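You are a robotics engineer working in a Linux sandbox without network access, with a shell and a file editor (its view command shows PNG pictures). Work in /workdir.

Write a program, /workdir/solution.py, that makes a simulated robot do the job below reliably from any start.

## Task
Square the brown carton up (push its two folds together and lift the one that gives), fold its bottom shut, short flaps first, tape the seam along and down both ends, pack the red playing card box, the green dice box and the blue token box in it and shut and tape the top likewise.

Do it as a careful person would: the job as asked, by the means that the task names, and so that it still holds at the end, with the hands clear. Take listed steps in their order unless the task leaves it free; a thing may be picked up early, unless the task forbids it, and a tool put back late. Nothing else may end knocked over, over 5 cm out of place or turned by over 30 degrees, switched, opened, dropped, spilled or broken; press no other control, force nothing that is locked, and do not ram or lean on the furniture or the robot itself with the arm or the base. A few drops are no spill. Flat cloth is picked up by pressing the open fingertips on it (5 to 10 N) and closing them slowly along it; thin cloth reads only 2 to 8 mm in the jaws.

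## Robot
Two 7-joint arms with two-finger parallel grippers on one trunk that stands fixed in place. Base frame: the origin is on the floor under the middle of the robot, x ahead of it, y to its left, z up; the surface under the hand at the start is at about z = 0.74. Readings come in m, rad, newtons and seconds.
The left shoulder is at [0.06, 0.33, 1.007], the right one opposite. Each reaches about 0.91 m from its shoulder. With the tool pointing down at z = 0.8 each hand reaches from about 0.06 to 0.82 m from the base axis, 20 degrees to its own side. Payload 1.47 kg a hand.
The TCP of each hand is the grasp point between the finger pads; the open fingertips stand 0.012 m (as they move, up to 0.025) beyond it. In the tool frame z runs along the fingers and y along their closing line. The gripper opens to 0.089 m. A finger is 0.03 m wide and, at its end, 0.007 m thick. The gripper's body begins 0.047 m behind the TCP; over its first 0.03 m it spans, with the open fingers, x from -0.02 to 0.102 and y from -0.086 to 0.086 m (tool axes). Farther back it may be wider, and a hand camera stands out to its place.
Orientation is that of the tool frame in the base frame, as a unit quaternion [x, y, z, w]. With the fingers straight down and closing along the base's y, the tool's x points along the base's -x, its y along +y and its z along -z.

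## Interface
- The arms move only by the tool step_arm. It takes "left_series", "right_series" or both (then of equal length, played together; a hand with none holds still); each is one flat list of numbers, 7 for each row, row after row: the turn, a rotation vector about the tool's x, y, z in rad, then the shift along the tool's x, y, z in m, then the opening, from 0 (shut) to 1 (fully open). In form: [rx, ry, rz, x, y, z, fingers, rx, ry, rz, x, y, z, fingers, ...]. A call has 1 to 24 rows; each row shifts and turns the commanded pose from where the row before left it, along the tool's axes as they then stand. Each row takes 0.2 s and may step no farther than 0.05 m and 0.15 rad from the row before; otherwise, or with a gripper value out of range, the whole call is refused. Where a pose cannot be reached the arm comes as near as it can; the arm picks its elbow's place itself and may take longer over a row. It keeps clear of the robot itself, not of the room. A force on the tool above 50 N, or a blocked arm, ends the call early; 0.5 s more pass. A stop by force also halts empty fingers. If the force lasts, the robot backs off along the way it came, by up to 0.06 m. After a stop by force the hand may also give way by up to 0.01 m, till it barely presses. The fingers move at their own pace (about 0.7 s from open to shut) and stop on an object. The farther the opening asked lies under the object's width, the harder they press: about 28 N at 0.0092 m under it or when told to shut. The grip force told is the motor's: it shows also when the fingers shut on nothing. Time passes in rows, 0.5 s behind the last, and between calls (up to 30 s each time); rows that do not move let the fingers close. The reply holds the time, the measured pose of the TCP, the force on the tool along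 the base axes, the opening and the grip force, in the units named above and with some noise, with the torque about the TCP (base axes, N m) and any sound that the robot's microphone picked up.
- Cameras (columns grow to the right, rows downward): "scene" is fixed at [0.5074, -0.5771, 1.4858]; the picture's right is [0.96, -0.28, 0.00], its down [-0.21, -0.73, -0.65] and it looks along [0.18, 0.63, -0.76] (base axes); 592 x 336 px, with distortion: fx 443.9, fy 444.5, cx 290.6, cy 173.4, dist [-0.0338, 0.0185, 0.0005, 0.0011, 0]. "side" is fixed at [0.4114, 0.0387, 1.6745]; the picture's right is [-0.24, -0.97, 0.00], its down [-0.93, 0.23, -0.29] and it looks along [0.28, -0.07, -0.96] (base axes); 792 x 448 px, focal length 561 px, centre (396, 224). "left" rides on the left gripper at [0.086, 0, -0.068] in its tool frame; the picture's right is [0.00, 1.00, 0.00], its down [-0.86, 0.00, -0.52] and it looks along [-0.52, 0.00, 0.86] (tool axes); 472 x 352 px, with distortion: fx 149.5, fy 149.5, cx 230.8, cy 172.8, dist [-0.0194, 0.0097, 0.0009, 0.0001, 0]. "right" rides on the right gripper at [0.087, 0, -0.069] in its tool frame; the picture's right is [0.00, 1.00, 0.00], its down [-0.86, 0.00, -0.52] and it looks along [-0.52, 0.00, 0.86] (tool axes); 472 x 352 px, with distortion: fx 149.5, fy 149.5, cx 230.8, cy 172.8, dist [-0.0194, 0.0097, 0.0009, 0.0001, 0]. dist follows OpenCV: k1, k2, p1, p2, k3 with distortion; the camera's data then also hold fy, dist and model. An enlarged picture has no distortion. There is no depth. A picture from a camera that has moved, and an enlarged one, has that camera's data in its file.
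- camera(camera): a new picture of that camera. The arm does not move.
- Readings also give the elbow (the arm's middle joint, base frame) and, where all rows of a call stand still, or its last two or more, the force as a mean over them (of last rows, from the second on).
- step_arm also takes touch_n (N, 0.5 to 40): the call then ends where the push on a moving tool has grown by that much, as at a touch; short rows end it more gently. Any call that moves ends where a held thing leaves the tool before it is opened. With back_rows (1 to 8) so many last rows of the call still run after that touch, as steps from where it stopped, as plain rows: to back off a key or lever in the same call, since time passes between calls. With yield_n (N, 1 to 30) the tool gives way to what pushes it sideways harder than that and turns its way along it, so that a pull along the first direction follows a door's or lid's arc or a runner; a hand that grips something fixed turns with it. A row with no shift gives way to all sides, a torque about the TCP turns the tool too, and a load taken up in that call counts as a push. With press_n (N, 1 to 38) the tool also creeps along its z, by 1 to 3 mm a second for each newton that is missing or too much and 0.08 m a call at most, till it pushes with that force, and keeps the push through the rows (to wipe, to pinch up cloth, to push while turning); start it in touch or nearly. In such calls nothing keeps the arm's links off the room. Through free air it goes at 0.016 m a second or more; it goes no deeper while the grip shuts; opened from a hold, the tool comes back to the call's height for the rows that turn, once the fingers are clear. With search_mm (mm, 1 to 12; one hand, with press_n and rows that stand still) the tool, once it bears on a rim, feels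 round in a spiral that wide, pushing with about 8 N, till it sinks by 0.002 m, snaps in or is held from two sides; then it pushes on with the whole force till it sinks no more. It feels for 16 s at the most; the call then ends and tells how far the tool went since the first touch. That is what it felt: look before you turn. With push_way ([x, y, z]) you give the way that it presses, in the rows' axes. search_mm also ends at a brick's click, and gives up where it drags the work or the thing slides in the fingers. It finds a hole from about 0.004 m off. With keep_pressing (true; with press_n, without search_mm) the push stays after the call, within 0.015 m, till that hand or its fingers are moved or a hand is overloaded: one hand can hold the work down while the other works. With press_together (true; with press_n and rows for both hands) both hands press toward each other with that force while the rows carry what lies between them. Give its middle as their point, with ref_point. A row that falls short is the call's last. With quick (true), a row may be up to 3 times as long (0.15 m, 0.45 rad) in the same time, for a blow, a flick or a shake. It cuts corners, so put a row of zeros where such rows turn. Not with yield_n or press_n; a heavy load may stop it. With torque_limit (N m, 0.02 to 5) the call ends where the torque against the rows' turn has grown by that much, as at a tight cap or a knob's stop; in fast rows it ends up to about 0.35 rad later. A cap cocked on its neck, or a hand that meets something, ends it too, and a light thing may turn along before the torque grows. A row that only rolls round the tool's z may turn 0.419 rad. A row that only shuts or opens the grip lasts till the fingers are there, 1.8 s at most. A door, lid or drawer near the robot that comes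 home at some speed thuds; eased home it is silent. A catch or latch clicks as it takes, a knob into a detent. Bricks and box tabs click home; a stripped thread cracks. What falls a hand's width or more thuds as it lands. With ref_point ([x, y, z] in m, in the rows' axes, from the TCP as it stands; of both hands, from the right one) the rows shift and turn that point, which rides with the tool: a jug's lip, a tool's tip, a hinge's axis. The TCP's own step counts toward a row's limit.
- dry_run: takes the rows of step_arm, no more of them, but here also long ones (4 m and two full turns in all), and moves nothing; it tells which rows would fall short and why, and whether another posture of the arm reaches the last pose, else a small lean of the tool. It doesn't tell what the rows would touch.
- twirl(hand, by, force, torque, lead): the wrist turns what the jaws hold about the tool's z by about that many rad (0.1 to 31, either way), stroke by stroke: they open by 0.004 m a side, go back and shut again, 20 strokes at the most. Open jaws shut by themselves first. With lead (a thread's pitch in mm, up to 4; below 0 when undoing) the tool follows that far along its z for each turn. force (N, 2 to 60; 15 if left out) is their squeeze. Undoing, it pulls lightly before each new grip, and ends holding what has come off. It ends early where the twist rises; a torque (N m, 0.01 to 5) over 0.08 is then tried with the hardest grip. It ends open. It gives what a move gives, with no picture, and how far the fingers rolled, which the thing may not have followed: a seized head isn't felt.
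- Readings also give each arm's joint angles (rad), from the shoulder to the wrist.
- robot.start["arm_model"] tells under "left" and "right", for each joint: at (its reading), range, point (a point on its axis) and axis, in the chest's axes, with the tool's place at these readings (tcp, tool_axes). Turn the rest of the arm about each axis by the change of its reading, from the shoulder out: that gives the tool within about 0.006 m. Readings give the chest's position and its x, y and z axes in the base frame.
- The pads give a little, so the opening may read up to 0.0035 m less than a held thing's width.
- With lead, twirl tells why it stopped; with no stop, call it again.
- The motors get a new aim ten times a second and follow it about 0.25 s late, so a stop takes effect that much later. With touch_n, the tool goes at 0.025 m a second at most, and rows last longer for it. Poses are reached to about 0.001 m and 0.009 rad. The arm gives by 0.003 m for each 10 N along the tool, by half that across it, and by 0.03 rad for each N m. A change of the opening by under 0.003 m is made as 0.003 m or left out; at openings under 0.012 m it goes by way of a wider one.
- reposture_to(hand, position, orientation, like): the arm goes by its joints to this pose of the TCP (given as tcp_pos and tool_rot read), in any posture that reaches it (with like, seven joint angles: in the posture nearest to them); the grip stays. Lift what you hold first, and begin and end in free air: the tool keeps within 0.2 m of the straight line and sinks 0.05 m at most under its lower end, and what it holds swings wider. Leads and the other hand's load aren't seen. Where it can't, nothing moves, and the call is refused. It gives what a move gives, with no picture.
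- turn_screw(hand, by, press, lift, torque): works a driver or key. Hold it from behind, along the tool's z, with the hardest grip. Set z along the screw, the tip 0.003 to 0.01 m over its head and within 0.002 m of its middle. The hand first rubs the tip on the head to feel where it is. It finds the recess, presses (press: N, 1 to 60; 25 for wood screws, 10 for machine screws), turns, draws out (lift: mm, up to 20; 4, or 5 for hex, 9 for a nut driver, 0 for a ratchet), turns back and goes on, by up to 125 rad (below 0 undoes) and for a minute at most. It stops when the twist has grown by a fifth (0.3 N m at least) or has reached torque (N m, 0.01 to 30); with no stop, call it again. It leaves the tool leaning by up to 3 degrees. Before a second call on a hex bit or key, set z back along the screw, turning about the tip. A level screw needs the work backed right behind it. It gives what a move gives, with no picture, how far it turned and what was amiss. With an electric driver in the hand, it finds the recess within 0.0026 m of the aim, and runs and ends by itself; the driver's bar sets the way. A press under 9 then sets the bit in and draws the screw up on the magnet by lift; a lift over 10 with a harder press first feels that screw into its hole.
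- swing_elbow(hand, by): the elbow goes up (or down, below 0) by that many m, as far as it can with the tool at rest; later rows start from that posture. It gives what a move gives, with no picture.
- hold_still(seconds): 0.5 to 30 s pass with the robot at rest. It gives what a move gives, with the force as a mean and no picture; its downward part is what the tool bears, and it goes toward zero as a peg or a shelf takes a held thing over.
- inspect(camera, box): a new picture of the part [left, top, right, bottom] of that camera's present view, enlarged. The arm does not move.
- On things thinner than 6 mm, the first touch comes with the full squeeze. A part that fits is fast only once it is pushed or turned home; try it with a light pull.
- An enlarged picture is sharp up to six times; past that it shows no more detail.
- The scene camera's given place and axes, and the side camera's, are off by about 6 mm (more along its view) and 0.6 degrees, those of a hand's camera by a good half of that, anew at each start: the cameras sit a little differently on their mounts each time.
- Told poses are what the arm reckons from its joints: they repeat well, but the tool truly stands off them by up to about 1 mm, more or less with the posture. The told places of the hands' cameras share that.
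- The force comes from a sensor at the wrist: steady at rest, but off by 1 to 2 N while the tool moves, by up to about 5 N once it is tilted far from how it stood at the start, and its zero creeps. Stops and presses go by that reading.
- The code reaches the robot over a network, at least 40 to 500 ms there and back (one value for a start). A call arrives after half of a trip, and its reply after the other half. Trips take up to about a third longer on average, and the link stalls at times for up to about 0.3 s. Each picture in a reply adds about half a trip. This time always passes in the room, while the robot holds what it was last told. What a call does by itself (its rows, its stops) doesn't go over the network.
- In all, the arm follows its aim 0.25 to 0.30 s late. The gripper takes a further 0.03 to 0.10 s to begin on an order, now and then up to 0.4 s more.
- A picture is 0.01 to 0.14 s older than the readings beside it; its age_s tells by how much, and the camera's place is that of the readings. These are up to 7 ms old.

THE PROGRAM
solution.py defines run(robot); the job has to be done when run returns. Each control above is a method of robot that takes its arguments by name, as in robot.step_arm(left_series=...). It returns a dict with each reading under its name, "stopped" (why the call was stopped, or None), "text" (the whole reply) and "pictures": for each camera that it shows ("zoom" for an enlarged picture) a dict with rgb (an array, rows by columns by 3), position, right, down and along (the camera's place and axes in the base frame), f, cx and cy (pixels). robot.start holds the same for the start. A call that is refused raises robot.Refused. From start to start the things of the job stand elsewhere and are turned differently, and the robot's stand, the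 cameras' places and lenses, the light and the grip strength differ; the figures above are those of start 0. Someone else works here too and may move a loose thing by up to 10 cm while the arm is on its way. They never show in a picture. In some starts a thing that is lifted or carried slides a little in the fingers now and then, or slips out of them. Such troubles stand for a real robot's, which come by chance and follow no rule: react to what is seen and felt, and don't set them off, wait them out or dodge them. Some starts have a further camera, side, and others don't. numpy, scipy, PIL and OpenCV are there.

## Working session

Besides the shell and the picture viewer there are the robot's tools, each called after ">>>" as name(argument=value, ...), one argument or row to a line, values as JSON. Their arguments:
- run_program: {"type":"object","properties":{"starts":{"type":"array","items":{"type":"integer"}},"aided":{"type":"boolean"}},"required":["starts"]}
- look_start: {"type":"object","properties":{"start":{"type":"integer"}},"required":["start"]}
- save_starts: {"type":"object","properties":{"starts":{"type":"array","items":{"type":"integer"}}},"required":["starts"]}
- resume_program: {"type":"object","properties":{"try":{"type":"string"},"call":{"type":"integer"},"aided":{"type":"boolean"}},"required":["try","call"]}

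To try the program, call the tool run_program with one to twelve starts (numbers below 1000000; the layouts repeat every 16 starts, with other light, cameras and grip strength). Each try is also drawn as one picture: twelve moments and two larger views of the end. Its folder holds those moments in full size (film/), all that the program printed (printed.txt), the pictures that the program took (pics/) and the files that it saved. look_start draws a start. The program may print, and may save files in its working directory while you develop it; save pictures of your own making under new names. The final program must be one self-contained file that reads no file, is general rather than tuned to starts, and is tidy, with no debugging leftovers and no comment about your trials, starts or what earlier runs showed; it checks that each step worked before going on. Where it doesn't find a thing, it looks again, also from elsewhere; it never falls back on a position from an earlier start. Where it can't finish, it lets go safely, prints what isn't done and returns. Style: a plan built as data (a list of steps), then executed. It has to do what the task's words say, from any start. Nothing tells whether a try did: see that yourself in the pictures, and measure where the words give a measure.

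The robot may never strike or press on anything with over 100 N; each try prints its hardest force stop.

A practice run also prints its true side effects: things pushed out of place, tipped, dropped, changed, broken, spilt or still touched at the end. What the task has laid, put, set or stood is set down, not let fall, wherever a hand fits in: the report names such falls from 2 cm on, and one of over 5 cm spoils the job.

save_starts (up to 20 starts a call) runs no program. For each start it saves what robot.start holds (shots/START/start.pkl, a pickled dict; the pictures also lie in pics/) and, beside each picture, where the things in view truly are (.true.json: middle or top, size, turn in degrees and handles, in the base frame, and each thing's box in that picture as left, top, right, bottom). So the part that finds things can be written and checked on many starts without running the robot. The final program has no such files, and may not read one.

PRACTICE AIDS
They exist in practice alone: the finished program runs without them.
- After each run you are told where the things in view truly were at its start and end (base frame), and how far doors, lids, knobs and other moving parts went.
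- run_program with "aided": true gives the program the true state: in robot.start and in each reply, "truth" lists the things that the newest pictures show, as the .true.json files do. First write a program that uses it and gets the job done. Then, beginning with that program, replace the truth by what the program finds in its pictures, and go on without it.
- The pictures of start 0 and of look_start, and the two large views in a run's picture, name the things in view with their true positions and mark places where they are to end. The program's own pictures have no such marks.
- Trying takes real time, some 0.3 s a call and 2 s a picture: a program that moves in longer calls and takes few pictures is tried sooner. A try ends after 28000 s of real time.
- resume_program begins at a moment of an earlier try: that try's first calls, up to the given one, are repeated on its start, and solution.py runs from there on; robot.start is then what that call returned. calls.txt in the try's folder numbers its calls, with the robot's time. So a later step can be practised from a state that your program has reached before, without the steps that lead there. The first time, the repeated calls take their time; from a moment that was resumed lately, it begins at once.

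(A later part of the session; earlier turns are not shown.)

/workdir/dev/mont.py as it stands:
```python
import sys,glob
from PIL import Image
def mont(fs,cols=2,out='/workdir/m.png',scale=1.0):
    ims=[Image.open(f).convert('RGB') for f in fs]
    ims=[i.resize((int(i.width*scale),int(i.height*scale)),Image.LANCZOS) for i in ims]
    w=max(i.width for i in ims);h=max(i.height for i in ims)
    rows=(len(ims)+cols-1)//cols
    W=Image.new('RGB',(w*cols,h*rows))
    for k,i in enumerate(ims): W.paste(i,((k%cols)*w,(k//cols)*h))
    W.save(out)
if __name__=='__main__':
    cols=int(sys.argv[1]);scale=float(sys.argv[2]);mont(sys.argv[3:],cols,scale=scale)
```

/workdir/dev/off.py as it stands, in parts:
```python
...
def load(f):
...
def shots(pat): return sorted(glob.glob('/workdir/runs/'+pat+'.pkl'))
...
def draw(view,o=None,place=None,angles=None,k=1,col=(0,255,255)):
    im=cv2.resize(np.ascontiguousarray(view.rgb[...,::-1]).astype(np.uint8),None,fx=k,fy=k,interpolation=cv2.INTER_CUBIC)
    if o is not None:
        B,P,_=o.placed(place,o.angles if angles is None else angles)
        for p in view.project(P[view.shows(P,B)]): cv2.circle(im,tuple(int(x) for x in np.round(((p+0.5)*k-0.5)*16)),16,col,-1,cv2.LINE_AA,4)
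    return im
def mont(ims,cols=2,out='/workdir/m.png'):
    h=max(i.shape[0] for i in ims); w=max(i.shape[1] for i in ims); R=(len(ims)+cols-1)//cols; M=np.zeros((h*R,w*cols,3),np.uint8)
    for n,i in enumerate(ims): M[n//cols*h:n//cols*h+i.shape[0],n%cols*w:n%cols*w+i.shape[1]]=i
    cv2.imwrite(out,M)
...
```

```bash
cd /workdir; awk '$1>=73 && $1<=99' runs/052_start0/log.txt | cut -c1-200; echo; awk '$1>=97 && $1<=119' runs/052_start13/log.txt | grep -v "approach\|rise" | cut -c1-200; ls runs/052_start0/film | head -20
```

```text
73 FIT lying n2 at [  0.482  -0.186 -75.265] sup 0.39 {0: 92} ERR -30.0 -12.8 6.2 z 42.8 | walls 88 flaps [0, 0, 0, 0] 1.5s
73 FIT on flaps n2 at [  0.513  -0.173 -81.567] sup 0.78 {0: 88} ERR 0.6 -0.3 -0.1 z -0.2 | walls 88 flaps [0, 0, 0, 0] 1.7s
73 ===== 6 fold the bottom's short flaps
74 t135 fold_short_flaps>bend_flaps>view_carton L F[-0.2 -0.3  0.1] w88.8/0 e1.2 sw0 q[0.2 1.1 1.2] R F[-0.1 -0.1  0.1] w88.8/0 e0.4 sw-2 q[0.3 1.4 1.2] 
76 FIT on flaps n2 at [  0.513  -0.173 -81.553] sup 0.79 {4: 0, 2: 4} ERR 0.7 -0.4 -0.1 z -0.2 | walls 88 flaps [0, 0, 0, 0] 1.3s
77 t142 fold_short_flaps>bend_flaps>approach L F[-0.4 -0.2  0.1] w0.0/22 e0.8 sw1 q[ 0.3  1.  -0.9] R F[0.2 0.  0.1] w0.0/23 e0.6 sw-2 q[0.4 1.4 1.2] 
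78 t144 fold_short_flaps>bend_flaps L F[-0.1 -0.4  0.3] w0.0/23 e1.5 sw1 q[ 0.3  0.8 -1. ] R F[ 0.3 -0.2  0.3] w0.0/22 e1.0 sw-4 q[0.4 1.3 1.1] 
79 t148 fold_short_flaps>bend_flaps L F[ 0.1 -2.7  1.9] w0.0/22 e2.3 sw-0 q[ 0.1  0.9 -0.8] R F[-0.4  2.8  2.3] w0.0/21 e3.7 sw-7 q[0.3 0.9 1.3] 
80 t151 fold_short_flaps>bend_flaps L F[ 0.  -0.2  0.1] w0.0/23 e0.5 sw2 q[ 0.3  0.8 -0.9] R F[ 0.3 -0.1  0. ] w0.0/23 e1.1 sw-4 q[0.5 1.1 1.2] 
81 t153 fold_short_flaps>bend_flaps>view_carton L F[ 0.  -0.1  0. ] w0.0/22 e0.3 sw1 q[ 0.2  1.  -0.8] R F[ 0.3 -0.2  0.1] w0.0/22 e0.4 sw0 q[0.4 1.3 1.4] 
82 t158 fold_short_flaps>bend_flaps>view_carton L F[ 0.2 -0.3  0. ] w88.8/0 e0.6 sw0 q[0.2 1.1 1.2] R F[0.  0.  0.3] w88.8/0 e0.7 sw-2 q[0.3 1.4 1.3] 
84 FIT on flaps n2 at [  0.512  -0.17  -81.871] sup 0.79 {4: 81, 2: 91} ERR 1.1 0.5 -0.3 z -0.2 | walls 87 flaps [0, 91, 0, 81] 1.6s
84 ===== 7 fold the bottom's long flaps
85 t161 fold_long_flaps>bend_flaps>view_carton L F[-0.1 -0.3  0.2] w88.8/0 e0.4 sw0 q[0.2 1.1 1.2] R F[ 0.2 -0.2 -0.1] w88.8/0 e1.0 sw-2 q[0.3 1.4 1.3] 
87 FIT on flaps n2 at [  0.511  -0.17  -81.834] sup 0.78 {1: 1, 3: 0} ERR 0.7 0.4 -0.2 z -0.2 | walls 87 flaps [0, 91, 0, 81] 1.4s
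88 t168 fold_long_flaps>bend_flaps>approach L F[-0.1 -0.2 -0.2] w0.0/22 e1.4 sw1 q[ 0.4  0.7 -0.8] R F[0.1 0.1 0. ] w0.0/23 e2.1 sw-18 q[0.8 1.6 1.2] 
89 t169 fold_long_flaps>bend_flaps L F[-0.1  0.   0.4] w0.0/22 e1.4 sw0 q[ 0.6  0.5 -1. ] R F[-0.1 -0.3  0.2] w0.0/23 e0.6 sw-17 q[0.8 1.4 1.1] 
90 t172 fold_long_flaps>bend_flaps L F[-3.7  1.1  2.7] w0.0/0 e49.3 sw1 q[ 0.6  0.6 -1.1] R F[ 4.7 -0.4  0.8] w0.0/23 e49.2 sw-10 q[0.8 1.2 1.1] TEXT stopped in row 10 (left hand): the force on the to
90 TROUBLE Failure('the arm was stopped: stopped in row 10 (left hand): the force on the tool passed its limit at 58 N (the readings are from after the stop); the commanded pose is now the measured on
91 t173 let_go>let_go>back_off L F[-0.3 -0.3  0.1] w0.0/0 e2.2 sw1 q[ 0.6  0.6 -1. ] R F[ 0.9 -0.1  0.5] w0.0/23 e2.1 sw-12 q[0.8 1.3 1.1] 
92 t176 let_go>let_go>back_off L F[ 0.1 -0.1 -0.1] w0.0/0 e2.1 sw0 q[ 0.4  0.8 -0.9] R F[ 0.1  0.1 -0.1] w0.0/23 e1.4 sw-10 q[0.7 1.5 1.3] 
93 t181 fold_long_flaps>bend_flaps>view_carton L F[ 0.2 -0.4  0.2] w88.8/0 e1.3 sw0 q[0.2 1.1 1.2] R F[ 0.1 -0.1  0. ] w88.8/0 e1.2 sw-1 q[0.3 1.4 1.3] 
95 FIT on flaps n2 at [  0.51   -0.175 -83.511] sup 0.73 {1: 15, 3: 8} ERR -0.1 -0.1 -0.3 z -0.2 | walls 90 flaps [13, 87, 8, 81] 1.5s
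96 t188 fold_long_flaps>bend_flaps>approach L F[0.4 0.  0.2] w0.0/23 e0.9 sw1 q[ 0.4  0.8 -0.8] R F[ 0.6 -0.4 -0.1] w0.0/22 e1.2 sw-15 q[0.8 1.5 1.3] 
97 t189 fold_long_flaps>bend_flaps L F[ 0.3 -0.3  0. ] w0.0/23 e1.0 sw1 q[ 0.5  0.6 -1. ] R F[ 0.2 -0.1 -0.4] w0.0/23 e0.9 sw-14 q[0.8 1.4 1.2] 
98 t191 fold_long_flaps>bend_flaps L F[-3.2  1.2  1.9] w0.0/0 e50.6 sw1 q[ 0.6  0.6 -1.1] R F[ 4. -1.  1.] w0.0/23 e53.9 sw-8 q[0.8 1.2 1.1] TEXT stopped in row 8 (left hand): the force on the tool pa
98 TROUBLE Failure('the arm was stopped: stopped in row 8 (left hand): the force on the tool passed its limit at 59 N (the readings are from after the stop); the commanded pose is now the measured one
99 t192 let_go>let_go>back_off L F[-1.  -0.1  0. ] w0.0/0 e1.7 sw1 q[ 0.6  0.6 -1. ] R F[1.2 0.1 0.6] w0.0/23 e2.5 sw-10 q[0.8 1.2 1.1] 

97 FIT lying n2 at [  0.481  -0.231 -80.45 ] sup 0.48 {0: 89} ERR 29.1 3.3 -1.7 z 42.8 | walls 89 flaps [0, 0, 0, 0] 1.8s
97 FIT on flaps n2 at [  0.453  -0.234 -78.651] sup 0.86 {0: 89} ERR 0.5 -0.4 0.1 z -0.2 | walls 89 flaps [0, 0, 0, 0] 2.0s
97 ===== 6 fold the bottom's short flaps
98 t169 fold_short_flaps>bend_flaps>view_carton L F[ 0.2 -0.1  0. ] w88.8/0 e1.2 sw-3 q[0.2 1.1 1.3] R F[-0.6 -0.4 -0.3] w88.8/0 e0.7 sw2 q[0.2 1.5 1.1] 
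100 FIT on flaps n2 at [  0.452  -0.234 -78.643] sup 0.86 {4: 0, 2: 0} ERR 0.3 -0.5 0.1 z -0.2 | walls 89 flaps [0, 0, 0, 0] 1.5s
102 t177 fold_short_flaps>bend_flaps L F[ 0.4 -0.3  0. ] w0.0/11 e0.8 sw6 q[ 0.1  0.7 -0.6] R F[-0.6 -0.5 -0.4] w0.0/16 e0.6 sw1 q[0.3 1.3 1. ] 
103 t181 fold_short_flaps>bend_flaps L F[ 0.3 -2.8  2.9] w0.0/14 e2.8 sw17 q[-0.3  0.9 -0.3] R F[-1.1  2.4  2. ] w0.0/14 e1.8 sw0 q[0.2 0.9 1.2] 
104 t183 fold_short_flaps>bend_flaps L F[ 0.3 -0.2  0.1] w0.0/10 e0.7 sw16 q[-0.2  0.7 -0.4] R F[-0.6 -0.1 -0.8] w0.0/16 e0.2 sw1 q[0.4 1.1 1.1] 
105 t185 fold_short_flaps>bend_flaps>view_carton L F[ 0.2 -0.2  0. ] w0.0/11 e1.5 sw14 q[-0.1  0.9 -0.4] R F[-0.6 -0.1 -0.9] w0.0/16 e1.2 sw2 q[0.3 1.3 1.2] 
106 t190 fold_short_flaps>bend_flaps>view_carton L F[ 0.3 -0.1 -0.1] w88.8/0 e1.2 sw-2 q[0.2 1.  1.4] R F[-0.9 -0.3 -0.6] w88.3/0 e1.1 sw2 q[0.2 1.4 1.1] 
108 FIT on flaps n2 at [  0.451  -0.234 -78.675] sup 0.87 {4: 84, 2: 86} ERR 0.9 -0.7 0.2 z -0.2 | walls 89 flaps [0, 86, 0, 84] 1.5s
108 ===== 7 fold the bottom's long flaps
109 t193 fold_long_flaps>bend_flaps>view_carton L F[ 0.2 -0.1  0. ] w88.8/0 e0.6 sw-2 q[0.2 1.  1.4] R F[-0.9 -0.2 -0.6] w88.3/0 e0.7 sw2 q[0.2 1.4 1.1] 
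111 FIT on flaps n2 at [  0.451  -0.234 -78.631] sup 0.86 {1: 0, 3: 0} ERR 0.8 -0.4 0.2 z -0.2 | walls 89 flaps [0, 86, 0, 84] 1.4s
113 t201 fold_long_flaps>bend_flaps L F[ 0.1 -0.1  0.2] w0.0/16 e0.4 sw10 q[ 0.   0.4 -0.3] R F[-0.3 -0.3 -0.7] w0.0/15 e0.5 sw-1 q[0.6 1.3 1.1] 
114 t204 fold_long_flaps>bend_flaps L F[-2.8 -0.8  5.4] w0.0/14 e4.6 sw16 q[-0.1  0.4 -0.4] R F[3.6 0.2 5.2] w0.0/13 e4.8 sw-0 q[0.6 1.2 1. ] 
115 t206 fold_long_flaps>bend_flaps L F[ 0.3 -0.1  0. ] w0.0/16 e0.3 sw14 q[-0.1  0.4 -0.3] R F[-0.2 -0.2 -0.8] w0.0/15 e0.8 sw-1 q[0.6 1.3 1.1] 
116 t208 fold_long_flaps>bend_flaps>view_carton L F[ 0.1 -0.2  0. ] w0.0/16 e0.2 sw13 q[-0.   0.5 -0.4] R F[-0.3 -0.1 -1. ] w0.0/15 e0.7 sw-0 q[0.6 1.4 1.1] 
117 t212 fold_long_flaps>bend_flaps>view_carton L F[ 0.2 -0.3  0.4] w88.8/0 e0.3 sw-2 q[0.2 1.  1.4] R F[-0.9 -0.1 -0.6] w88.8/0 e0.8 sw1 q[0.2 1.4 1.1] 
119 FIT on flaps n2 at [  0.449  -0.235 -73.989] sup 0.84 {1: 43, 3: 43} ERR 0.6 -0.4 0.0 z -0.2 | walls 90 flaps [43, 86, 42, 86] 1.4s
119 ===== 8 take the tape gun
00_0s.png
01_21s.png
02_33s.png
03_56s.png
04_69s.png
05_86s.png
06_100s.png
07_121s.png
08_135s.png
09_161s.png
10_181s.png
11_213s.png
```

```bash
cd /workdir/dev; cat off.py | head -60; cat strip.py; ls ../runs/052_start13/*tape* ../runs/052_start7/*tape*; sed -n 1,75p ../src/c_sight.py
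```

```text
"""offline helpers: from off import *"""
import glob,pickle,time,sys
exec(''.join(open(f).read() for f in sorted(glob.glob('/workdir/src/*.py'))))
exec(open('/workdir/dev/truth.py').read())
_h=open('/workdir/dev/harness.py').read(); exec(_h[_h.index('def rich'):_h.index('def fresh')])
np.set_printoptions(precision=4, suppress=True, linewidth=170)
def load(f):
    d=rich(pickle.load(open(f,'rb')))
    if 'bench' in d:
        b=Bench(object.__new__(Rig)); b.__dict__.update(d['bench']); d['bench']=b; return d
    V=[]
    for v in d['views']:
        w=View(v['rgb'],v['position'],v['axes'],v['focal'],v['centre']-0.5,hand_blocks(Pose(*v['pose']))[1:])
        w.pose=Pose(*v['pose']); w.hand=v.get('hand'); V.append(w)
    d['views']=V; return d
def shots(pat): return sorted(glob.glob('/workdir/runs/'+pat+'.pkl'))
def tplace(T,k):
    if k=='flat':
        if 'brown carton' in T: k='brown carton'
        else:
            p=Place(*T['inside']['top'][:2],T['inside']['yaw']); return p.shifted(0,0.0395)
    k=NAMES.get(k,k)
    return Place(*T[k]['centre'][:2],T[k]['yaw'])
def draw(view,o=None,place=None,angles=None,k=1,col=(0,255,255)):
    im=cv2.resize(np.ascontiguousarray(view.rgb[...,::-1]).astype(np.uint8),None,fx=k,fy=k,interpolation=cv2.INTER_CUBIC)
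    if o is not None:
        B,P,_=o.placed(place,o.angles if angles is None else angles)
        for p in view.project(P[view.shows(P,B)]): cv2.circle(im,tuple(int(x) for x in np.round(((p+0.5)*k-0.5)*16)),16,col,-1,cv2.LINE_AA,4)
    return im
def mont(ims,cols=2,out='/workdir/m.png'):
    h=max(i.shape[0] for i in ims); w=max(i.shape[1] for i in ims); R=(len(ims)+cols-1)//cols; M=np.zeros((h*R,w*cols,3),np.uint8)
    for n,i in enumerate(ims): M[n//cols*h:n//cols*h+i.shape[0],n%cols*w:n%cols*w+i.shape[1]]=i
    cv2.imwrite(out,M)
def show_fit(d,k=1,fit=None):
    b=d['bench']; f=fit or d['fit']; a=b.angles.copy(); a[list(d['args'][2])]=f.angles
    o=Outline(lambda:carton_blocks(b.stance,a[0],a[1:],b.lower))
    return [draw(v,o,f.place,k=k) for v in d['views']]
cv2.setNumThreads(1)
"""strip.py patterns : unrolled views of the seam"""
from off import *
def unrolled(b,S,A):
    S,A=np.meshgrid(S,A); return b.carton.world(np.dstack([np.clip(S,-END,END)*1.003,A,MIDDLE[b.stance]+LID+.0003-np.maximum(abs(S)-END,0)]))
def show(fs):
    ims=[]
    for f in fs:
        d=load(f); b=d['bench']
        if 'fit' in d: b.places['carton']=d['fit'].place
        S=np.arange(-.2,.2,.001); G=unrolled(b,S,np.arange(.06,-.06,-.001))
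        for v in d['views']:
            px=v.project(G).astype(np.float32); im=cv2.remap(np.ascontiguousarray(v.rgb[...,::-1]).astype(np.uint8),px[...,0],px[...,1],1)*v.shows(G.reshape(-1,3),b.blocks('carton')).reshape(G.shape[:2])[...,None]
            im=im.astype(np.uint8)
            for k in range(10):
                for s in(-1,1): x=int(200+s*(END*1e3+10*k)); cv2.line(im,(x,0),(x,12 if k%5==0 else 5),(255,255,255))
            ims.append(im)
    mont(ims,2)
if __name__=='__main__': show([f for p in sys.argv[1:] for f in shots(p)])
../runs/052_start13/shot_0181_tape.pkl
../runs/052_start13/shot_0247_tape.pkl
../runs/052_start7/shot_0181_tape.pkl
../runs/052_start7/shot_0252_tape.pkl


# ---------------------------------------------------------------------------- pictures

class View:
    """A picture, the geometry of the camera that took it, and the blocks that stood in its way."""

    def __init__(self, rgb, position, axes, focal, centre, in_the_way=()):
        self.rgb = rgb
        self.position = np.asarray(position, float)
        self.axes = np.asarray(axes, float)
        self.focal = focal
        self.centre = np.asarray(centre, float)
        self.in_the_way = list(in_the_way)

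    @classmethod
    def of(cls, picture):
        return cls(picture["rgb"], picture["position"], [picture[key] for key in ("right", "down", "along")],
                   picture["f"], (picture["cx"] - 0.5, picture["cy"] - 0.5))

    @property
    def size(self):
        return np.array(self.rgb.shape[1::-1])

    def placed(self, rot, shift):
        return View(self.rgb, rot @ self.position + shift, self.axes @ rot.T, self.focal, self.centre,
                    [block.placed(rot, shift) for block in self.in_the_way])

    def project(self, points):
        local = (np.asarray(points) - self.position) @ self.axes.T
        return self.centre + self.focal * local[..., :2] / np.maximum(local[..., 2:], 1e-3)

    def scale(self, point):
        return self.focal / np.linalg.norm(point - self.position)

    def shows(self, points, blocks=()):
        pixels = self.project(points)
        seen = np.all((pixels > 2) & (pixels < self.size - 3), -1)
        for block in (*self.in_the_way, *blocks):
            seen &= ~block.hides(points, self.position)
        return seen

    @cached_property
    def tones(self):
        """Brightness, red against green, and green against blue, all as logarithms."""
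        red, green, blue = np.log(cv2.GaussianBlur(np.float32(self.rgb), (0, 0), 0.7) + 10).transpose(2, 0, 1)
        return np.dstack([(red + 2 * green + blue) / 4, red - green, green - blue])

    @cached_property
    def unhidden(self):
        """One for the pixels that show none of the blocks in the way, zero for the others."""
        pixels = np.stack(np.meshgrid(*(np.arange(1, side, 4) for side in self.size)), -1)
        rays = np.dstack([(pixels - self.centre) / self.focal, np.ones(pixels.shape[:2])]) @ self.axes
        free = np.ones(pixels.shape[:2], np.float32)
        for block in self.in_the_way:
            free[block.hides(self.position + rays, self.position)] = 0
        return cv2.resize(cv2.erode(free, None), self.rgb.shape[1::-1])

    def tones_at(self, points):
        return sample(self.tones, self.project(points))

    def edge_maps(self, blur):
        """For each of twelve directions, how near each pixel is to an edge that runs across it."""
        tones = cv2.GaussianBlur(self.tones * EDGE_WEIGHTS, (0, 0), 0.8)
        right, down = cv2.Scharr(tones, -1, 1, 0) / 32, cv2.Scharr(tones, -1, 0, 1) / 32
        slopes = [np.linalg.norm(right * np.float32(cos(a)) + down * np.float32(sin(a)), axis=-1) for a in range(0, 180, 15)]
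        disc = cv2.getStructuringElement(cv2.MORPH_ELLIPSE, (2 * int(blur) + 1,) * 2)
        maps = [np.maximum(slope - 1.5 * slopes[index - 6], 0) for index, slope in enumerate(slopes)]
        maps = [cv2.GaussianBlur(cv2.dilate(edge / (edge + 0.03), disc), (0, 0), blur / 2 + 0.5) for edge in maps]
        return np.array([edge - cv2.GaussianBlur(edge, (0, 0), 4 * blur + 8) / 2 - 0.08 for edge in maps]) * self.unhidden


EDGE_WEIGHTS = np.float32([1.0, 2.0, 1.0])
```

```bash
cd /workdir/dev; python strip.py '052_start*/shot_*_tape'; cp ../m.png ../m1.png; python - <<'E'
from off import *
ims=[]
for f in shots('052_start*/shot_0181_tape'):
    d=load(f); ims+=[draw(v) for v in d['views']]
mont(ims,2,'/workdir/m2.png')
E
python mont.py 1 1 ../m1.png ../m2.png
```

```text
(no output)
```

View /workdir/m.png

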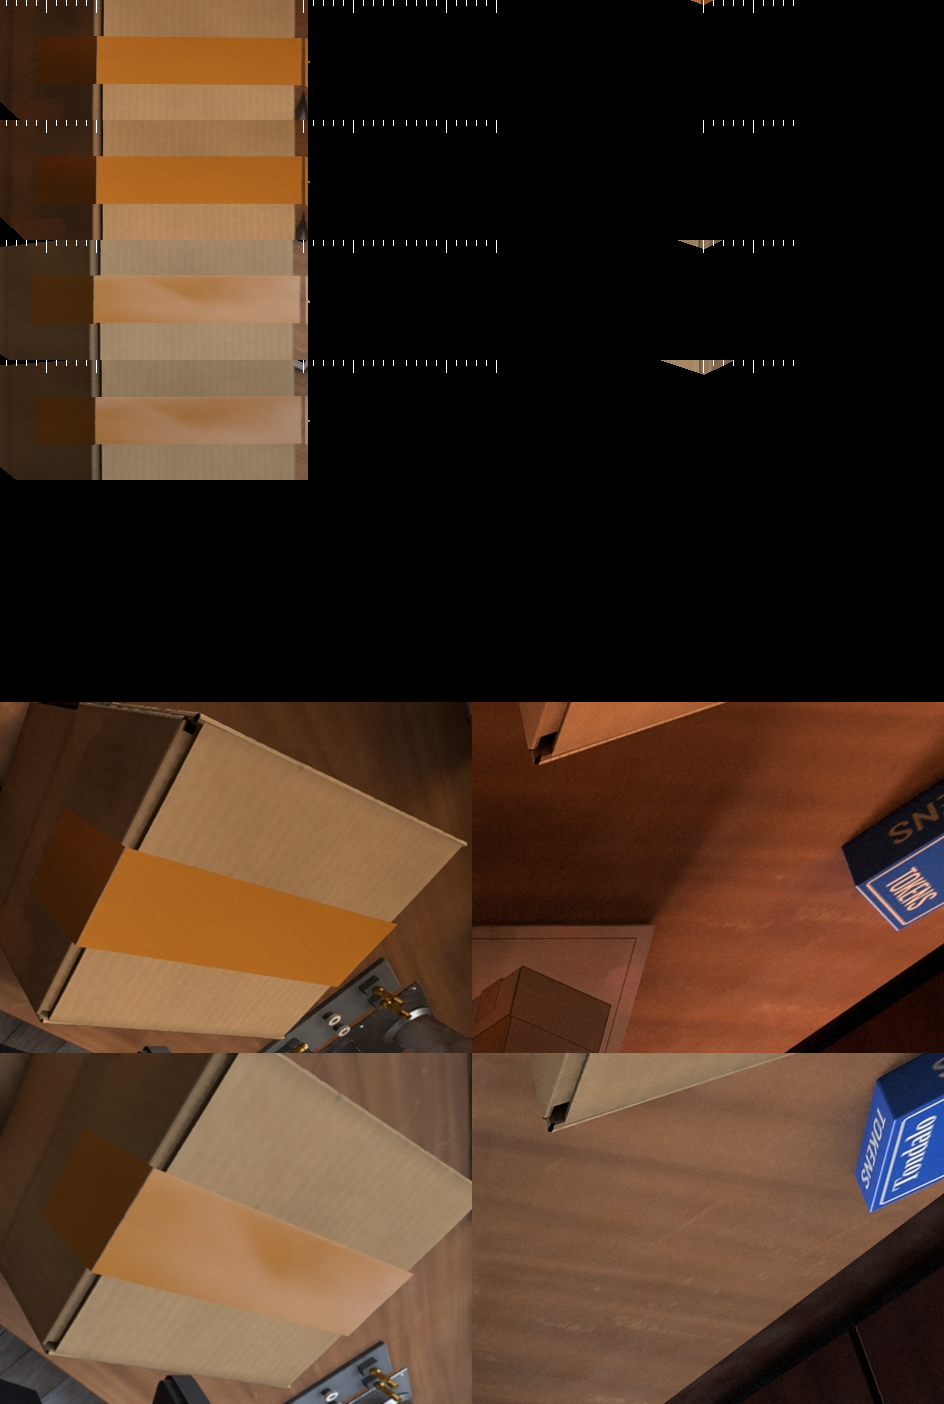

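```bash
cd /workdir; awk '$1>=128 && $1<=196' runs/052_start13/log.txt | sed 's/tape>roll_along/RA/; s/ w2[0-9.]*\/[0-9]*//' | cut -c1-130; awk '$1>=181 && $1<=207' runs/052_start7/log.txt | cut -c1-170
```

```text
128 t231 take_gun R F[-0.9  0.1 -3.8] e0.7 sw46 q[-0.3  0.1 -1.1] 
128 ===== 9 tape the bottom
129 t234 tape>rise R F[-0.8  0.1 -3.8] e1.5 sw54 q[-0.1  1.1 -0.7] 
129 REFUSED reposture_to it found no way there; nothing moved
130 t236 tape>approach>reposture R F[-1.2  0.  -3.7] e59.5 sw52 q[-0.4  1.1 -1.8] 
131 t239 tape>approach>reposture R F[-1.6 -0.7 -3.6] e62.6 sw55 q[-0.8  1.  -2.8] 
132 t240 tape>approach R F[-1.5  0.1 -3.4] e1.5 sw55 q[-0.9  1.  -2.8] 
133 t242 tape>view_carton>stand_by L F[0.2 0.1 0.4] w88.8/0 e0.9 sw-2 q[0.2 1.  1.4] 
134 FIT on flaps n1 at [  0.449  -0.235 -73.822] sup 0.83 {} ERR 0.6 0.1 0.1 z -0.1 | walls 90 flaps [43, 86, 42, 86] 0.2s
135 HELD gun slip [ 1.9  0.9 -2.7] [-0.   0.4  0.4] err [ 2.2 -1.6 -1.2]
136 t244 tape>approach>rise L F[ 0.1 -0.2  0. ] w88.8/0 e0.5 sw-3 q[0.2 1.1 1.4] 
137 t247 tape>approach>reposture L F[ 0.1 -0.2  0.1] w88.8/0 e118.6 sw24 q[-0.2  0.6 -0.2] 
138 t249 tape>approach L F[ 0.1 -0.2  0.1] w66.8/0 e0.8 sw23 q[-0.3  0.5 -0.2] 
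139 FIT on flaps n1 at [  0.448  -0.236 -73.811] sup 0.91 {} ERR -0.4 -1.3 0.2 z -0.1 | walls 90 flaps [43, 86, 42, 86] 0.2s
140 t251 tape L F[ 0.2 -0.2  0.3] w66.8/0 e1.1 sw24 q[-0.4  0.4 -0.2] 
141 t254 tape L F[ 0.3 -0.3  8. ] e6.8 sw24 q[-0.4  0.3 -0.1] 
142 t255 tape>bear L F[ 0.  -0.7 10.5] w19.2/2 e9.0 sw24 q[-0.4  0.2 -0.1] 
143 t256 tape>bear L F[-1.   1.5 15.1] w19.2/2 e12.0 sw24 q[-0.4  0.2 -0.1] 
144 t258 tape>bear L F[-1.8  4.2 17.3] w19.2/2 e12.9 sw24 q[-0.4  0.2 -0.1] 
145 t260 tape R F[-1.4 -0.1 -3.8] e0.6 sw61 q[-1.1  0.7 -2.9] 
146 t262 RA R F[ 2.  -5.4  0.6] e3.6 sw57 q[-1.1  0.7 -2.8] 
147 t264 RA R F[ 1.9 -5.7 -0.7] e2.4 sw58 q[-1.1  0.8 -2.8] TEXT heard: rip
148 t266 RA R F[ 1.5 -6.  -0.6] e1.9 sw59 q[-1.   0.8 -2.8] TEXT heard: rip
149 t267 RA R F[ 0.1  0.1 -0.2] e0.8 sw63 q[-0.9  0.8 -2.9] 
150 t269 RA R F[0.3 0.  0. ] e0.9 sw62 q[-0.9  0.9 -2.9] 
151 t270 RA R F[ 0.  -0.1  0.1] e0.8 sw60 q[-0.9  0.9 -2.8] 
152 t271 RA R F[0.6 0.  3.1] e1.5 sw60 q[-0.9  0.9 -2.8] TEXT heard: rip
153 t272 RA R F[ 0.9 -0.3  6.3] e2.6 sw60 q[-0.9  0.9 -2.8] 
154 t274 RA R F[ 0.6 -0.8  7. ] e2.5 sw58 q[-0.9  0.9 -2.8] TEXT heard: rip
155 t276 RA R F[ 0.3 -0.9  7.2] e2.5 sw54 q[-0.9  0.9 -2.7] TEXT heard: rip
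156 t279 tape L F[0.  0.3 0. ] w0.0/14 e0.9 sw59 q[-0.4  0.5 -0.9] 
157 t281 tape>bear L F[-2.1  4.4 13.1] w0.0/14 e8.5 sw59 q[-0.5  0.5 -0.9] 
158 t282 tape>bear L F[-3.2  6.3 18.5] w0.0/14 e12.4 sw59 q[-0.5  0.5 -0.9] 
159 t284 tape>bear L F[-4.1  8.7 20.4] w0.0/14 e13.6 sw59 q[-0.5  0.5 -0.9] 
160 t286 RA R F[ 0.2 -0.6  7.5] e2.0 sw43 q[-0.9  0.9 -2.6] TEXT heard: rip
161 t288 RA R F[ 0.1 -0.8  7.7] e2.1 sw34 q[-0.9  0.9 -2.5] TEXT heard: rip
162 t291 RA R F[-0.2 -0.7  7.2] e1.6 sw19 q[-0.9  0.9 -2.4] TEXT heard: rip
163 t294 RA R F[-0.6 -0.7  7.3] e1.4 sw4 q[-1.   1.1 -2.3] TEXT heard: rip, rip
164 t296 RA R F[-0.6 -0.4  6.1] e1.8 sw-2 q[-1.   1.2 -2.2] TEXT heard: rip
165 t299 RA R F[-0.4  0.1  7. ] e1.6 sw-3 q[-1.1  1.3 -2.2] TEXT heard: rip
166 t301 RA R F[-0.6  0.1  0.6] e2.6 sw-2 q[-1.1  1.4 -2.1] 
167 t302 RA R F[-0.6  0.2  0.9] e2.6 sw-1 q[-1.1  1.4 -2.1] 
168 t303 RA R F[-0.4  0.2  1. ] e2.1 sw-1 q[-1.1  1.4 -2.1] 
169 t305 RA R F[-1.   3.5  0. ] e3.0 sw-2 q[-1.1  1.4 -2.1] 
170 t306 RA R F[-1.5  4.7  0. ] e3.7 sw-2 q[-1.1  1.3 -2.1] TEXT heard: rip
171 t308 RA R F[-1.4  4.8  0.5] e3.7 sw-2 q[-1.1  1.3 -2.1] TEXT heard: rip
172 t309 RA R F[-1.5  5.1  0.3] e3.9 sw-1 q[-1.1  1.3 -2. ] TEXT heard: rip
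173 t311 RA R F[-1.8  5.7  0.7] e4.0 sw-1 q[-1.1  1.3 -2. ] 
174 t313 tape R F[-3.1  8.4  3.1] e6.8 sw-2 q[-1.1  1.2 -2. ] TEXT heard: snap
175 t315 tape R F[-0.2  0.1 -0.4] e2.4 sw-2 q[-1.   1.1 -2. ] 
176 t316 tape L F[ 0.2 -0.1 -0.2] w0.0/15 e0.9 sw60 q[-0.4  0.6 -0.9] 
177 t322 tape R F[-0.1  0.1 -0.6] e0.8 sw57 q[-0.9  1.  -2.8] 
178 t326 tape>view_carton>stand_by L F[ 0.1 -0.2 -0.1] w88.8/0 e1.1 sw-3 q[0.2 0.8 1.4] 
179 FIT on flaps n1 at [  0.449  -0.237 -73.003] sup 0.53 {} ERR 0.6 -0.9 0.1 z -0.2 | walls 90 flaps [90, None, 90, 90] 0.2s
179 FIT on flaps n1 at [  0.45   -0.236 -72.47 ] sup 0.59 {} ERR 1.0 0.4 0.6 z -0.2 | walls 90 flaps [90, None, 90, 90] 0.2s
181 TROUBLE Failure('a part of the seam is bare') check_tape:1574<check_tape:1925<tape:1558
182 t328 let_go>let_go>back_off R F[-0.1 -0.2 -0.7] e0.7 sw57 q[-0.9  1.  -2.8] 
183 t329 let_go>let_go>back_off L F[ 0.  -0.2 -0.1] w88.8/0 e0.5 sw-3 q[0.2 0.8 1.4] 
184 t331 let_go>let_go>back_off L F[ 0.   0.  -0.1] w88.8/0 e0.4 sw-7 q[0.2 1.1 1.4] 
185 t333 tape>rise R F[-0.1 -0.4 -0.4] e0.2 sw58 q[-0.9  1.1 -2.8] 
186 t334 tape>approach R F[-0.1 -0.2 -0.5] e0.4 sw57 q[-0.9  1.  -2.8] 
187 t336 tape>view_carton>stand_by L F[ 0.  -0.1  0. ] w88.8/0 e1.1 sw-3 q[0.2 0.8 1.4] 
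188 FIT on flaps n1 at [  0.449  -0.237 -72.94 ] sup 0.67 {} ERR 0.6 -0.3 0.2 z -0.2 | walls 90 flaps [90, None, 90, 90] 0.2s
189 HELD gun slip [ 3.1  1.  -2.5] [ 0.  -0.2  0.2] err [ 1.7 -1.4 -1. ]
190 t339 tape>approach>rise L F[ 0.1 -0.4 -0.1] w88.8/0 e1.1 sw-9 q[0.2 1.1 1.4] 
191 t341 tape>approach>reposture L F[-0.1 -0.6  0.1] w88.8/0 e119.4 sw24 q[-0.3  0.6 -0.2] 
192 t343 tape>approach L F[ 0.1 -0.2  0.1] w66.8/0 e0.8 sw24 q[-0.3  0.6 -0.2] 
193 FIT on flaps n1 at [  0.471  -0.231 -72.727] sup 0.54 {} ERR 22.1 5.8 0.5 z -0.1 | walls 90 flaps [90, 90, 90, 90] 0.2s
193 TROUBLE Failure('the carton is not where it was') confirm:1181<tape:1533
194 t344 let_go>let_go>back_off R F[-0.1 -0.3 -0.4] e0.9 sw57 q[-0.9  1.  -2.8] 
195 t345 let_go>let_go>back_off L F[ 0.1 -0.3  0. ] w66.8/0 e0.4 sw24 q[-0.3  0.6 -0.2] 
196 t347 let_go>let_go>back_off L F[ 0.   0.  -0.1] w66.8/0 e0.8 sw23 q[-0.2  0.6 -0.2] 
181 TROUBLE Failure('a part of the seam is bare') check_tape:1574<check_tape:1925<tape:1558
182 t335 let_go>let_go>back_off R F[ 0.   0.1 -0.1] w22.0/28 e0.2 sw64 q[-0.9  1.1 -2.8] 
183 t336 let_go>let_go>back_off L F[-0.1  0.5  0.6] w88.9/0 e0.7 sw4 q[0.1 0.9 1.5] 
184 t338 let_go>let_go>back_off L F[-0.3  0.1  0.7] w88.9/0 e0.5 sw2 q[0.1 1.1 1.5] 
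185 t340 tape>rise R F[0.2 0.3 0.1] w22.0/28 e1.2 sw64 q[-0.9  1.1 -2.8] 
186 t342 tape>approach R F[ 0.1  0.  -0.1] w22.0/27 e1.3 sw66 q[-0.9  1.  -2.8] 
187 t344 tape>view_carton>stand_by L F[-0.1  0.3  0.7] w88.9/0 e0.4 sw4 q[0.  0.8 1.5] 
188 FIT on flaps n1 at [  0.442  -0.287 -76.632] sup 0.53 {} ERR -1.2 -0.9 0.5 z -0.1 | walls 90 flaps [90, 90, 90, 90] 0.2s
189 HELD gun slip [ 2.4 -0.1 -2.4] [-0.   1.1  0.3] err [ 1.6  0.6 -1.6]
190 t346 tape>approach>rise L F[0.2 0.6 1. ] w88.9/0 e0.7 sw3 q[0.1 1.1 1.5] 
191 t349 tape>approach>reposture L F[-0.2  0.1  0.5] w88.9/0 e117.7 sw25 q[-0.3  0.7 -0.2] 
192 t350 tape>approach L F[-0.3  0.1  0.4] w67.0/0 e0.9 sw25 q[-0.3  0.6 -0.2] 
193 FIT on flaps n1 at [  0.444  -0.286 -77.153] sup 0.38 {} ERR 0.3 -0.6 0.0 z -0.1 | walls 90 flaps [90, 90, 90, 90] 0.2s
194 FIT on flaps n1 at [   0.313   -0.386 -102.313] sup 0.34 {} ERR -130.7 -100.1 -25.1 z -0.1 | walls 90 flaps [90, 90, 90, 90] 0.5s
194 TROUBLE Failure('the carton is not where it was') confirm:1181<tape:1533
195 t352 let_go>let_go>back_off R F[ 0.2  0.1 -0.1] w22.0/28 e0.6 sw65 q[-0.9  1.  -2.8] 
196 t353 let_go>let_go>back_off L F[-0.1  0.   0.5] w67.0/0 e0.5 sw25 q[-0.3  0.6 -0.2] 
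197 t354 let_go>let_go>back_off L F[-0.3  0.   0.4] w67.0/0 e1.0 sw25 q[-0.3  0.7 -0.2] 
198 t355 tape>rise R F[ 0.4  0.1 -0.4] w22.0/28 e0.9 sw65 q[-0.9  1.1 -2.9] 
199 t357 tape>approach R F[ 0.1  0.1 -0.2] w22.0/28 e0.4 sw65 q[-0.9  1.  -2.8] 
200 t362 tape>view_carton>stand_by L F[-0.2  0.3  0.8] w88.9/0 e0.6 sw4 q[0.  0.8 1.6] 
201 FIT on flaps n1 at [  0.443  -0.287 -76.579] sup 0.56 {} ERR -0.6 -1.2 0.6 z -0.1 | walls 90 flaps [90, 90, 90, 90] 0.2s
202 HELD gun slip [ 2.2 -0.1 -1.8] [-0.   1.5  0.2] err [ 1.3  0.5 -0.9]
203 t364 tape>approach>rise L F[0.1 0.1 0.4] w88.9/0 e0.5 sw3 q[0.1 1.1 1.6] 
204 t366 tape>approach>reposture L F[-0.1  0.   0.3] w88.9/0 e119.5 sw24 q[-0.2  0.7 -0.2] 
205 t368 tape>approach L F[-0.2  0.   0.6] w67.0/0 e0.4 sw24 q[-0.3  0.6 -0.2] 
206 FIT on flaps n1 at [  0.444  -0.286 -77.242] sup 0.40 {} ERR 0.3 -0.2 -0.1 z -0.1 | walls 90 flaps [90, 90, 90, 90] 0.2s
207 FIT on flaps n1 at [  0.444  -0.286 -77.081] sup 0.53 {} ERR 0.1 -0.0 0.1 z -0.1 | walls 90 flaps [90, 90, 90, 90] 0.5s
```

```bash
cd /workdir; cat src/b_shapes.py; sed -n 76,175p src/c_sight.py
```

```text
# ---------------------------------------------------------------------------- the things

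BOARD = 0.0035                    # the carton: its board's thickness,
LENGTH, WIDTH = 0.2, 0.14         # its inside,
LONG_HINGE, SHORT_HINGE = 0.0455, 0.041  # the flaps' hinges above its middle,
FLAP = 0.071                      # and the flaps' length
END, FLANK = LENGTH / 2 + BOARD, WIDTH / 2 + BOARD  # its outer faces from its middle
LID = LONG_HINGE + BOARD / 2
MIDDLE = {"lying": FLANK, "on flaps": LONG_HINGE + FLAP, "upright": LID}  # the height of its middle in each stance

BOXES = {"red": (0.058, 0.089, 0.020), "green": (0.052, 0.055, 0.036), "blue": (0.055, 0.070, 0.032)}
TITLES = {"carton": "carton", "gun": "tape gun", "red": "red playing card box", "green": "green dice box", "blue": "blue token box"}

GUN_MIDDLE = 0.029                # the gun as it lies, its nose toward +x
GUN_HANDLE = np.array([-0.089, -0.0165, GUN_MIDDLE])
GUN_ROLL = np.array([0.036, 0.010, GUN_MIDDLE])
GUN_ROLLER = np.array([0.1415, -0.0505, GUN_MIDDLE])
ROLLER_RADIUS = 0.012


class Block(NamedTuple):
    """A cuboid. With rings, a drum that shows these circles (radius, height) in place of its edges."""
    centre: np.ndarray
    half: tuple
    axes: np.ndarray = np.eye(3)
    rings: tuple = ()

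    def placed(self, rot, shift):
        return self._replace(centre=rot @ self.centre + shift, axes=rot @ self.axes)

    def outline(self, spacing):
        """Points on the edges and the edges' directions, in the block's own axes."""
        points, tangents = [], []
        for radius, height in self.rings:
            for angle in np.arange(0, 360, np.degrees(spacing / radius)):
                points.append(radius * heading(angle) + height * Z)
                tangents.append(heading(angle + 90))
        for axis in range(0 if self.rings else 3):
            count = int(2 * self.half[axis] / spacing)
            for share, one, other in itertools.product((np.arange(count) + 0.5) / max(count, 1), (-1, 1), (-1, 1)):
                points.append(np.roll([2 * share - 1, one, other], axis) * self.half)
                tangents.append(np.eye(3)[axis])
        return np.reshape(points, (-1, 3)), np.reshape(tangents, (-1, 3))

    def gap(self, points):
        """How far points are outside the block; below zero inside."""
        beyond = np.abs((points - self.centre) @ self.axes) - self.half
        return np.linalg.norm(np.maximum(beyond, 0), axis=-1) + np.minimum(beyond.max(-1), 0)

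    def hides(self, points, eye):
        """Which points lie behind or in the block, as seen from an eye."""
        start = (points - self.centre) @ self.axes
        ray = (eye - points) @ self.axes + 1e-9
        half = np.array(self.half) - 0.0004
        near, far = (-half - start) / ray, (half - start) / ray
        return np.maximum(np.minimum(near, far).max(-1), 0) < np.minimum(np.maximum(near, far).min(-1), 1)


def stood(blocks, place):
    return [block.placed(place.axes, place.at()) for block in blocks]


def carton_blocks(stance, square=90.0, upper=(0, 0, 0, 0), lower=0):
    """The four walls, the upper flaps and the lower ones, each in the order near, right, far, left."""
    slant = WIDTH * heading(square)
    corners = np.array([0 * X, LENGTH * X, LENGTH * X + slant, slant]) - (LENGTH * X + slant) / 2
    walls, flaps = [], {1: [], -1: []}
    for index, (start, end) in enumerate(zip(corners, np.roll(corners, -1, 0))):
        along, half = unit(end - start), np.linalg.norm(end - start) / 2
        out, hinge = np.cross(along, Z), (LONG_HINGE, SHORT_HINGE)[index % 2]
        middle = (start + end + out * BOARD) / 2
        walls.append(Block(middle, (half, BOARD / 2, hinge), np.column_stack([along, out, Z])))
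        for way, fold in ((1, upper[index]), (-1, lower)):
            reach = way * Z * cos(fold) - out * sin(fold)
            flaps[way].append(Block(middle + way * hinge * Z + reach * FLAP / 2, (half - 0.003, BOARD / 2, FLAP / 2),
                                    np.column_stack([along, np.cross(along, reach), reach])))
    blocks = walls + flaps[1] + flaps[-1]
    if stance == "lying":
        return [block.placed(np.column_stack([X, Z, -Y]), (slant[1] / 2 + BOARD) * Z) for block in blocks]
    return [block.placed(np.eye(3), MIDDLE[stance] * Z) for block in blocks]


def box_blocks(colour, lift):
    half = np.array(BOXES[colour]) / 2
    return [Block((lift + half[2]) * Z, tuple(half))]


def gun_blocks():
    return [Block(GUN_HANDLE, (0.064, 0.0102, 0.013)),
            Block(GUN_ROLL, (0.042, 0.042, 0.024), rings=((0.054, 0.024), (0.036, 0.024))),
            Block(GUN_ROLLER, (0.009, 0.009, 0.025), rings=((ROLLER_RADIUS, 0.025),))]


def leaflet_blocks():
    """The leaning leaflet behind the work, from the middle of its foot."""
    return [Block(np.array([0.065, 0, 0.13]), (0.01, 0.215, 0.145), turn_matrix(np.radians(23) * Y)),
            Block(np.array([0.14, 0, 0.1]), (0.06, 0.215, 0.1))]


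def hand_blocks(pose):
    """The room that a hand takes: its camera, its body, the wrist, and the fingers with their knuckles."""
    spread, tip = pose.grip * FULL_OPENING / 2, tip_length(pose.grip)
    parts = [((0.089, 0, -0.085), (0.014, 0.013, 0.017)), ((0, 0, -0.098), (0.031, 0.05, 0.052)),
             ((-0.045, 0, -0.102), (0.012, 0.03, 0.019)), ((0, 0, -0.22), (0.038, 0.038, 0.07))]
    for side in (-1, 1):
        parts += [((0, side * (spread + 0.0063), tip - 0.025), (0.0158, 0.007, 0.026)),
                  ((0, side * (spread + 0.014), tip - 0.053), (0.018, 0.016, 0.009)),
                  ((0, side * (spread + 0.019), tip - 0.078), (0.02, 0.025, 0.018))]
    return [Block(np.array(centre), half).placed(pose.rot, pose.pos) for centre, half in parts]


def edge_points(blocks, spacing=0.005):
    return np.concatenate([block.centre + block.outline(spacing)[0] @ block.axes.T for block in blocks])


@lru_cache
def hand_points(grip):
    return edge_points(hand_blocks(Pose(np.zeros(3), np.eye(3), grip)))


def clearance(points, blocks):
    return min((block.gap(points).min() for block in blocks), default=1.0)


def hand_room(pose, blocks):
    return clearance(hand_points(round(pose.grip, 2)) @ pose.rot.T + pose.pos, blocks)
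def sample(image, pixels):
    flat = np.float32(pixels).reshape(len(pixels), -1, 2)
    return cv2.remap(image, flat, None, cv2.INTER_LINEAR, borderMode=cv2.BORDER_REPLICATE).reshape(*pixels.shape[:-1], -1)


class Fit(NamedTuple):
    """A thing as it was found: its place, the angles that give its shape, and how much of its outline was there."""
    place: Place
    angles: np.ndarray
    support: float


class Outline:
    """The edges of a thing's blocks, to be matched with the edges in pictures."""

    def __init__(self, build, angles=(), spacing=0.008):
        self.build = build
        self.angles = np.array(angles, float)
        outlines = [block.outline(spacing) for block in build(*angles)]
        self.owner = np.concatenate([[index] * len(points) for index, (points, _) in enumerate(outlines)]).astype(int)
        self.points, self.tangents = (np.concatenate(part) for part in zip(*outlines))

    def placed(self, place, angles):
        """The blocks, the points and the edges' directions in the base frame."""
        blocks = stood(self.build(*angles), place)
        centres, axes = (np.array([getattr(block, part) for block in blocks])[self.owner] for part in ("centre", "axes"))
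        return blocks, centres + np.einsum("nij,nj->ni", axes, self.points), np.einsum("nij,nj->ni", axes, self.tangents)

    def scores(self, views, maps, place, angles, shifts):
        """How well the outline lies on edges, for each of some shifts."""
        blocks, points, tangents = self.placed(place, angles)
        scores = np.zeros(len(shifts))
        for view, edges in zip(views, maps):
            own = ~np.any([block.hides(points, view.position) for block in blocks], 0)
            normals = edge_normals(view, points[own], tangents[own])
            bins = np.round(np.degrees(np.arctan2(normals[:, 1], normals[:, 0])) / 15).astype(int) % 12
            pixels = np.round(view.project(points[own] + shifts[:, None])).astype(int)
            inside = np.all((pixels >= 0) & (pixels < view.size), -1)
            column, row = np.clip(pixels, 0, view.size - 1).transpose(2, 0, 1)
            scores += (edges[bins, row, column] * inside).sum(1)
        return scores

    def search(self, views, guess, reach, turn, step=0.004, turn_step=3, shapes=None):
        """The best place on a grid around a guess. Of several shapes, given by their angles, the best is kept."""
        offsets = np.arange(-reach, reach + step / 2, step)
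        shifts = np.array([(x, y, 0) for x in offsets for y in offsets])
        maps = [view.edge_maps(step / 2 * view.scale(guess.at())) for view in views]
        found = []
        for angles, yaw in itertools.product(shapes or [self.angles], guess.yaw + np.arange(-turn, turn + turn_step / 2, turn_step)):
            scores = self.scores(views, maps, guess._replace(yaw=yaw), angles, shifts)
            x, y, _ = shifts[scores.argmax()]
            found.append((scores.max(), Place(guess.x + x, guess.y + y, yaw), tuple(angles)))
        _, place, self.angles = max(found)
        return place

    def bend(self, views, place, choices):
        """The best angles, tried one at a time from the choices for each."""
        maps = [view.edge_maps(0.002 * view.scale(place.at())) for view in views]
        angles = list(self.angles)
        for index, values in choices.items():
            angles[index] = max(values, key=lambda value: self.scores(
                views, maps, place, angles[:index] + [value] + angles[index + 1:], np.zeros((1, 3)))[0])
        return angles

    def matches(self, view, place, angles, window):
        """Which points are in view, and for those the nearest clear edge: its pixel, normal and weight."""
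        blocks, points, tangents = self.placed(place, angles)
        seen = np.flatnonzero(view.shows(points, blocks))
        if not len(seen):
            return seen, np.zeros((0, 2)), np.zeros((0, 2)), np.zeros(0)
        pixels, normals = view.project(points[seen]), edge_normals(view, points[seen], tangents[seen])
        spread = max(1.5, window * view.scale(place.at()))
        offsets = np.arange(-np.ceil(2 * spread) - 1, np.ceil(2 * spread) + 1.1, 0.5)
        lines = pixels[:, None] + offsets[:, None] * normals[:, None]
        tones = sum(sample(view.tones, lines + side * normals[:, None, ::-1] * (1, -1)) for side in (-1.5, 0, 1.5)) / 3
        slope = np.linalg.norm((tones[:, 2:] - tones[:, :-2]) * EDGE_WEIGHTS, axis=-1)
        before, here, after = slope[:, :-2], slope[:, 1:-1], slope[:, 2:]
        clear = (here >= before) * (here > after) * here ** 2 / (here ** 2 + 0.04 ** 2) * here ** 0.25
        pick = np.arange(len(seen)), (clear * np.exp(-(offsets[2:-2] / spread) ** 2 / 2)).argmax(1)
        peak = 0.25 * (after[pick] - before[pick]) / np.maximum(2 * here[pick] - before[pick] - after[pick], 1e-6)
        found = offsets[2:-2][pick[1]] + np.clip(peak, -0.25, 0.25)
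        return seen, pixels + found[:, None] * normals, normals, (clear[pick] > 0) * here[pick] ** 2 / (here[pick] ** 2 + 0.03 ** 2)

    def refine(self, views, place, angles=None, windows=(0.004, 0.003, 0.002, 0.001, 0.001)):
        """Moves and bends the outline onto the nearest edges."""
        state = np.r_[place, self.angles if angles is None else angles]
        units = np.r_[0.001, 0.001, 0.5, np.ones(len(state) - 3)]
        for window in windows:
            matched = [self.matches(view, Place(*state[:3]), state[3:], window) for view in views]

            def misses(change):
                trial = state + change * units
                points = self.placed(Place(*trial[:3]), trial[3:])[1]
                return np.concatenate([((view.project(points[seen]) - pixels) * normals).sum(1)
                                       for view, (seen, pixels, normals, _) in zip(views, matched)])

            weights = np.concatenate([match[3] for match in matched])
            miss = misses(0)
            slopes = np.array([misses(change) - miss for change in np.eye(len(state))]).T
            change = np.zeros(len(state))
```

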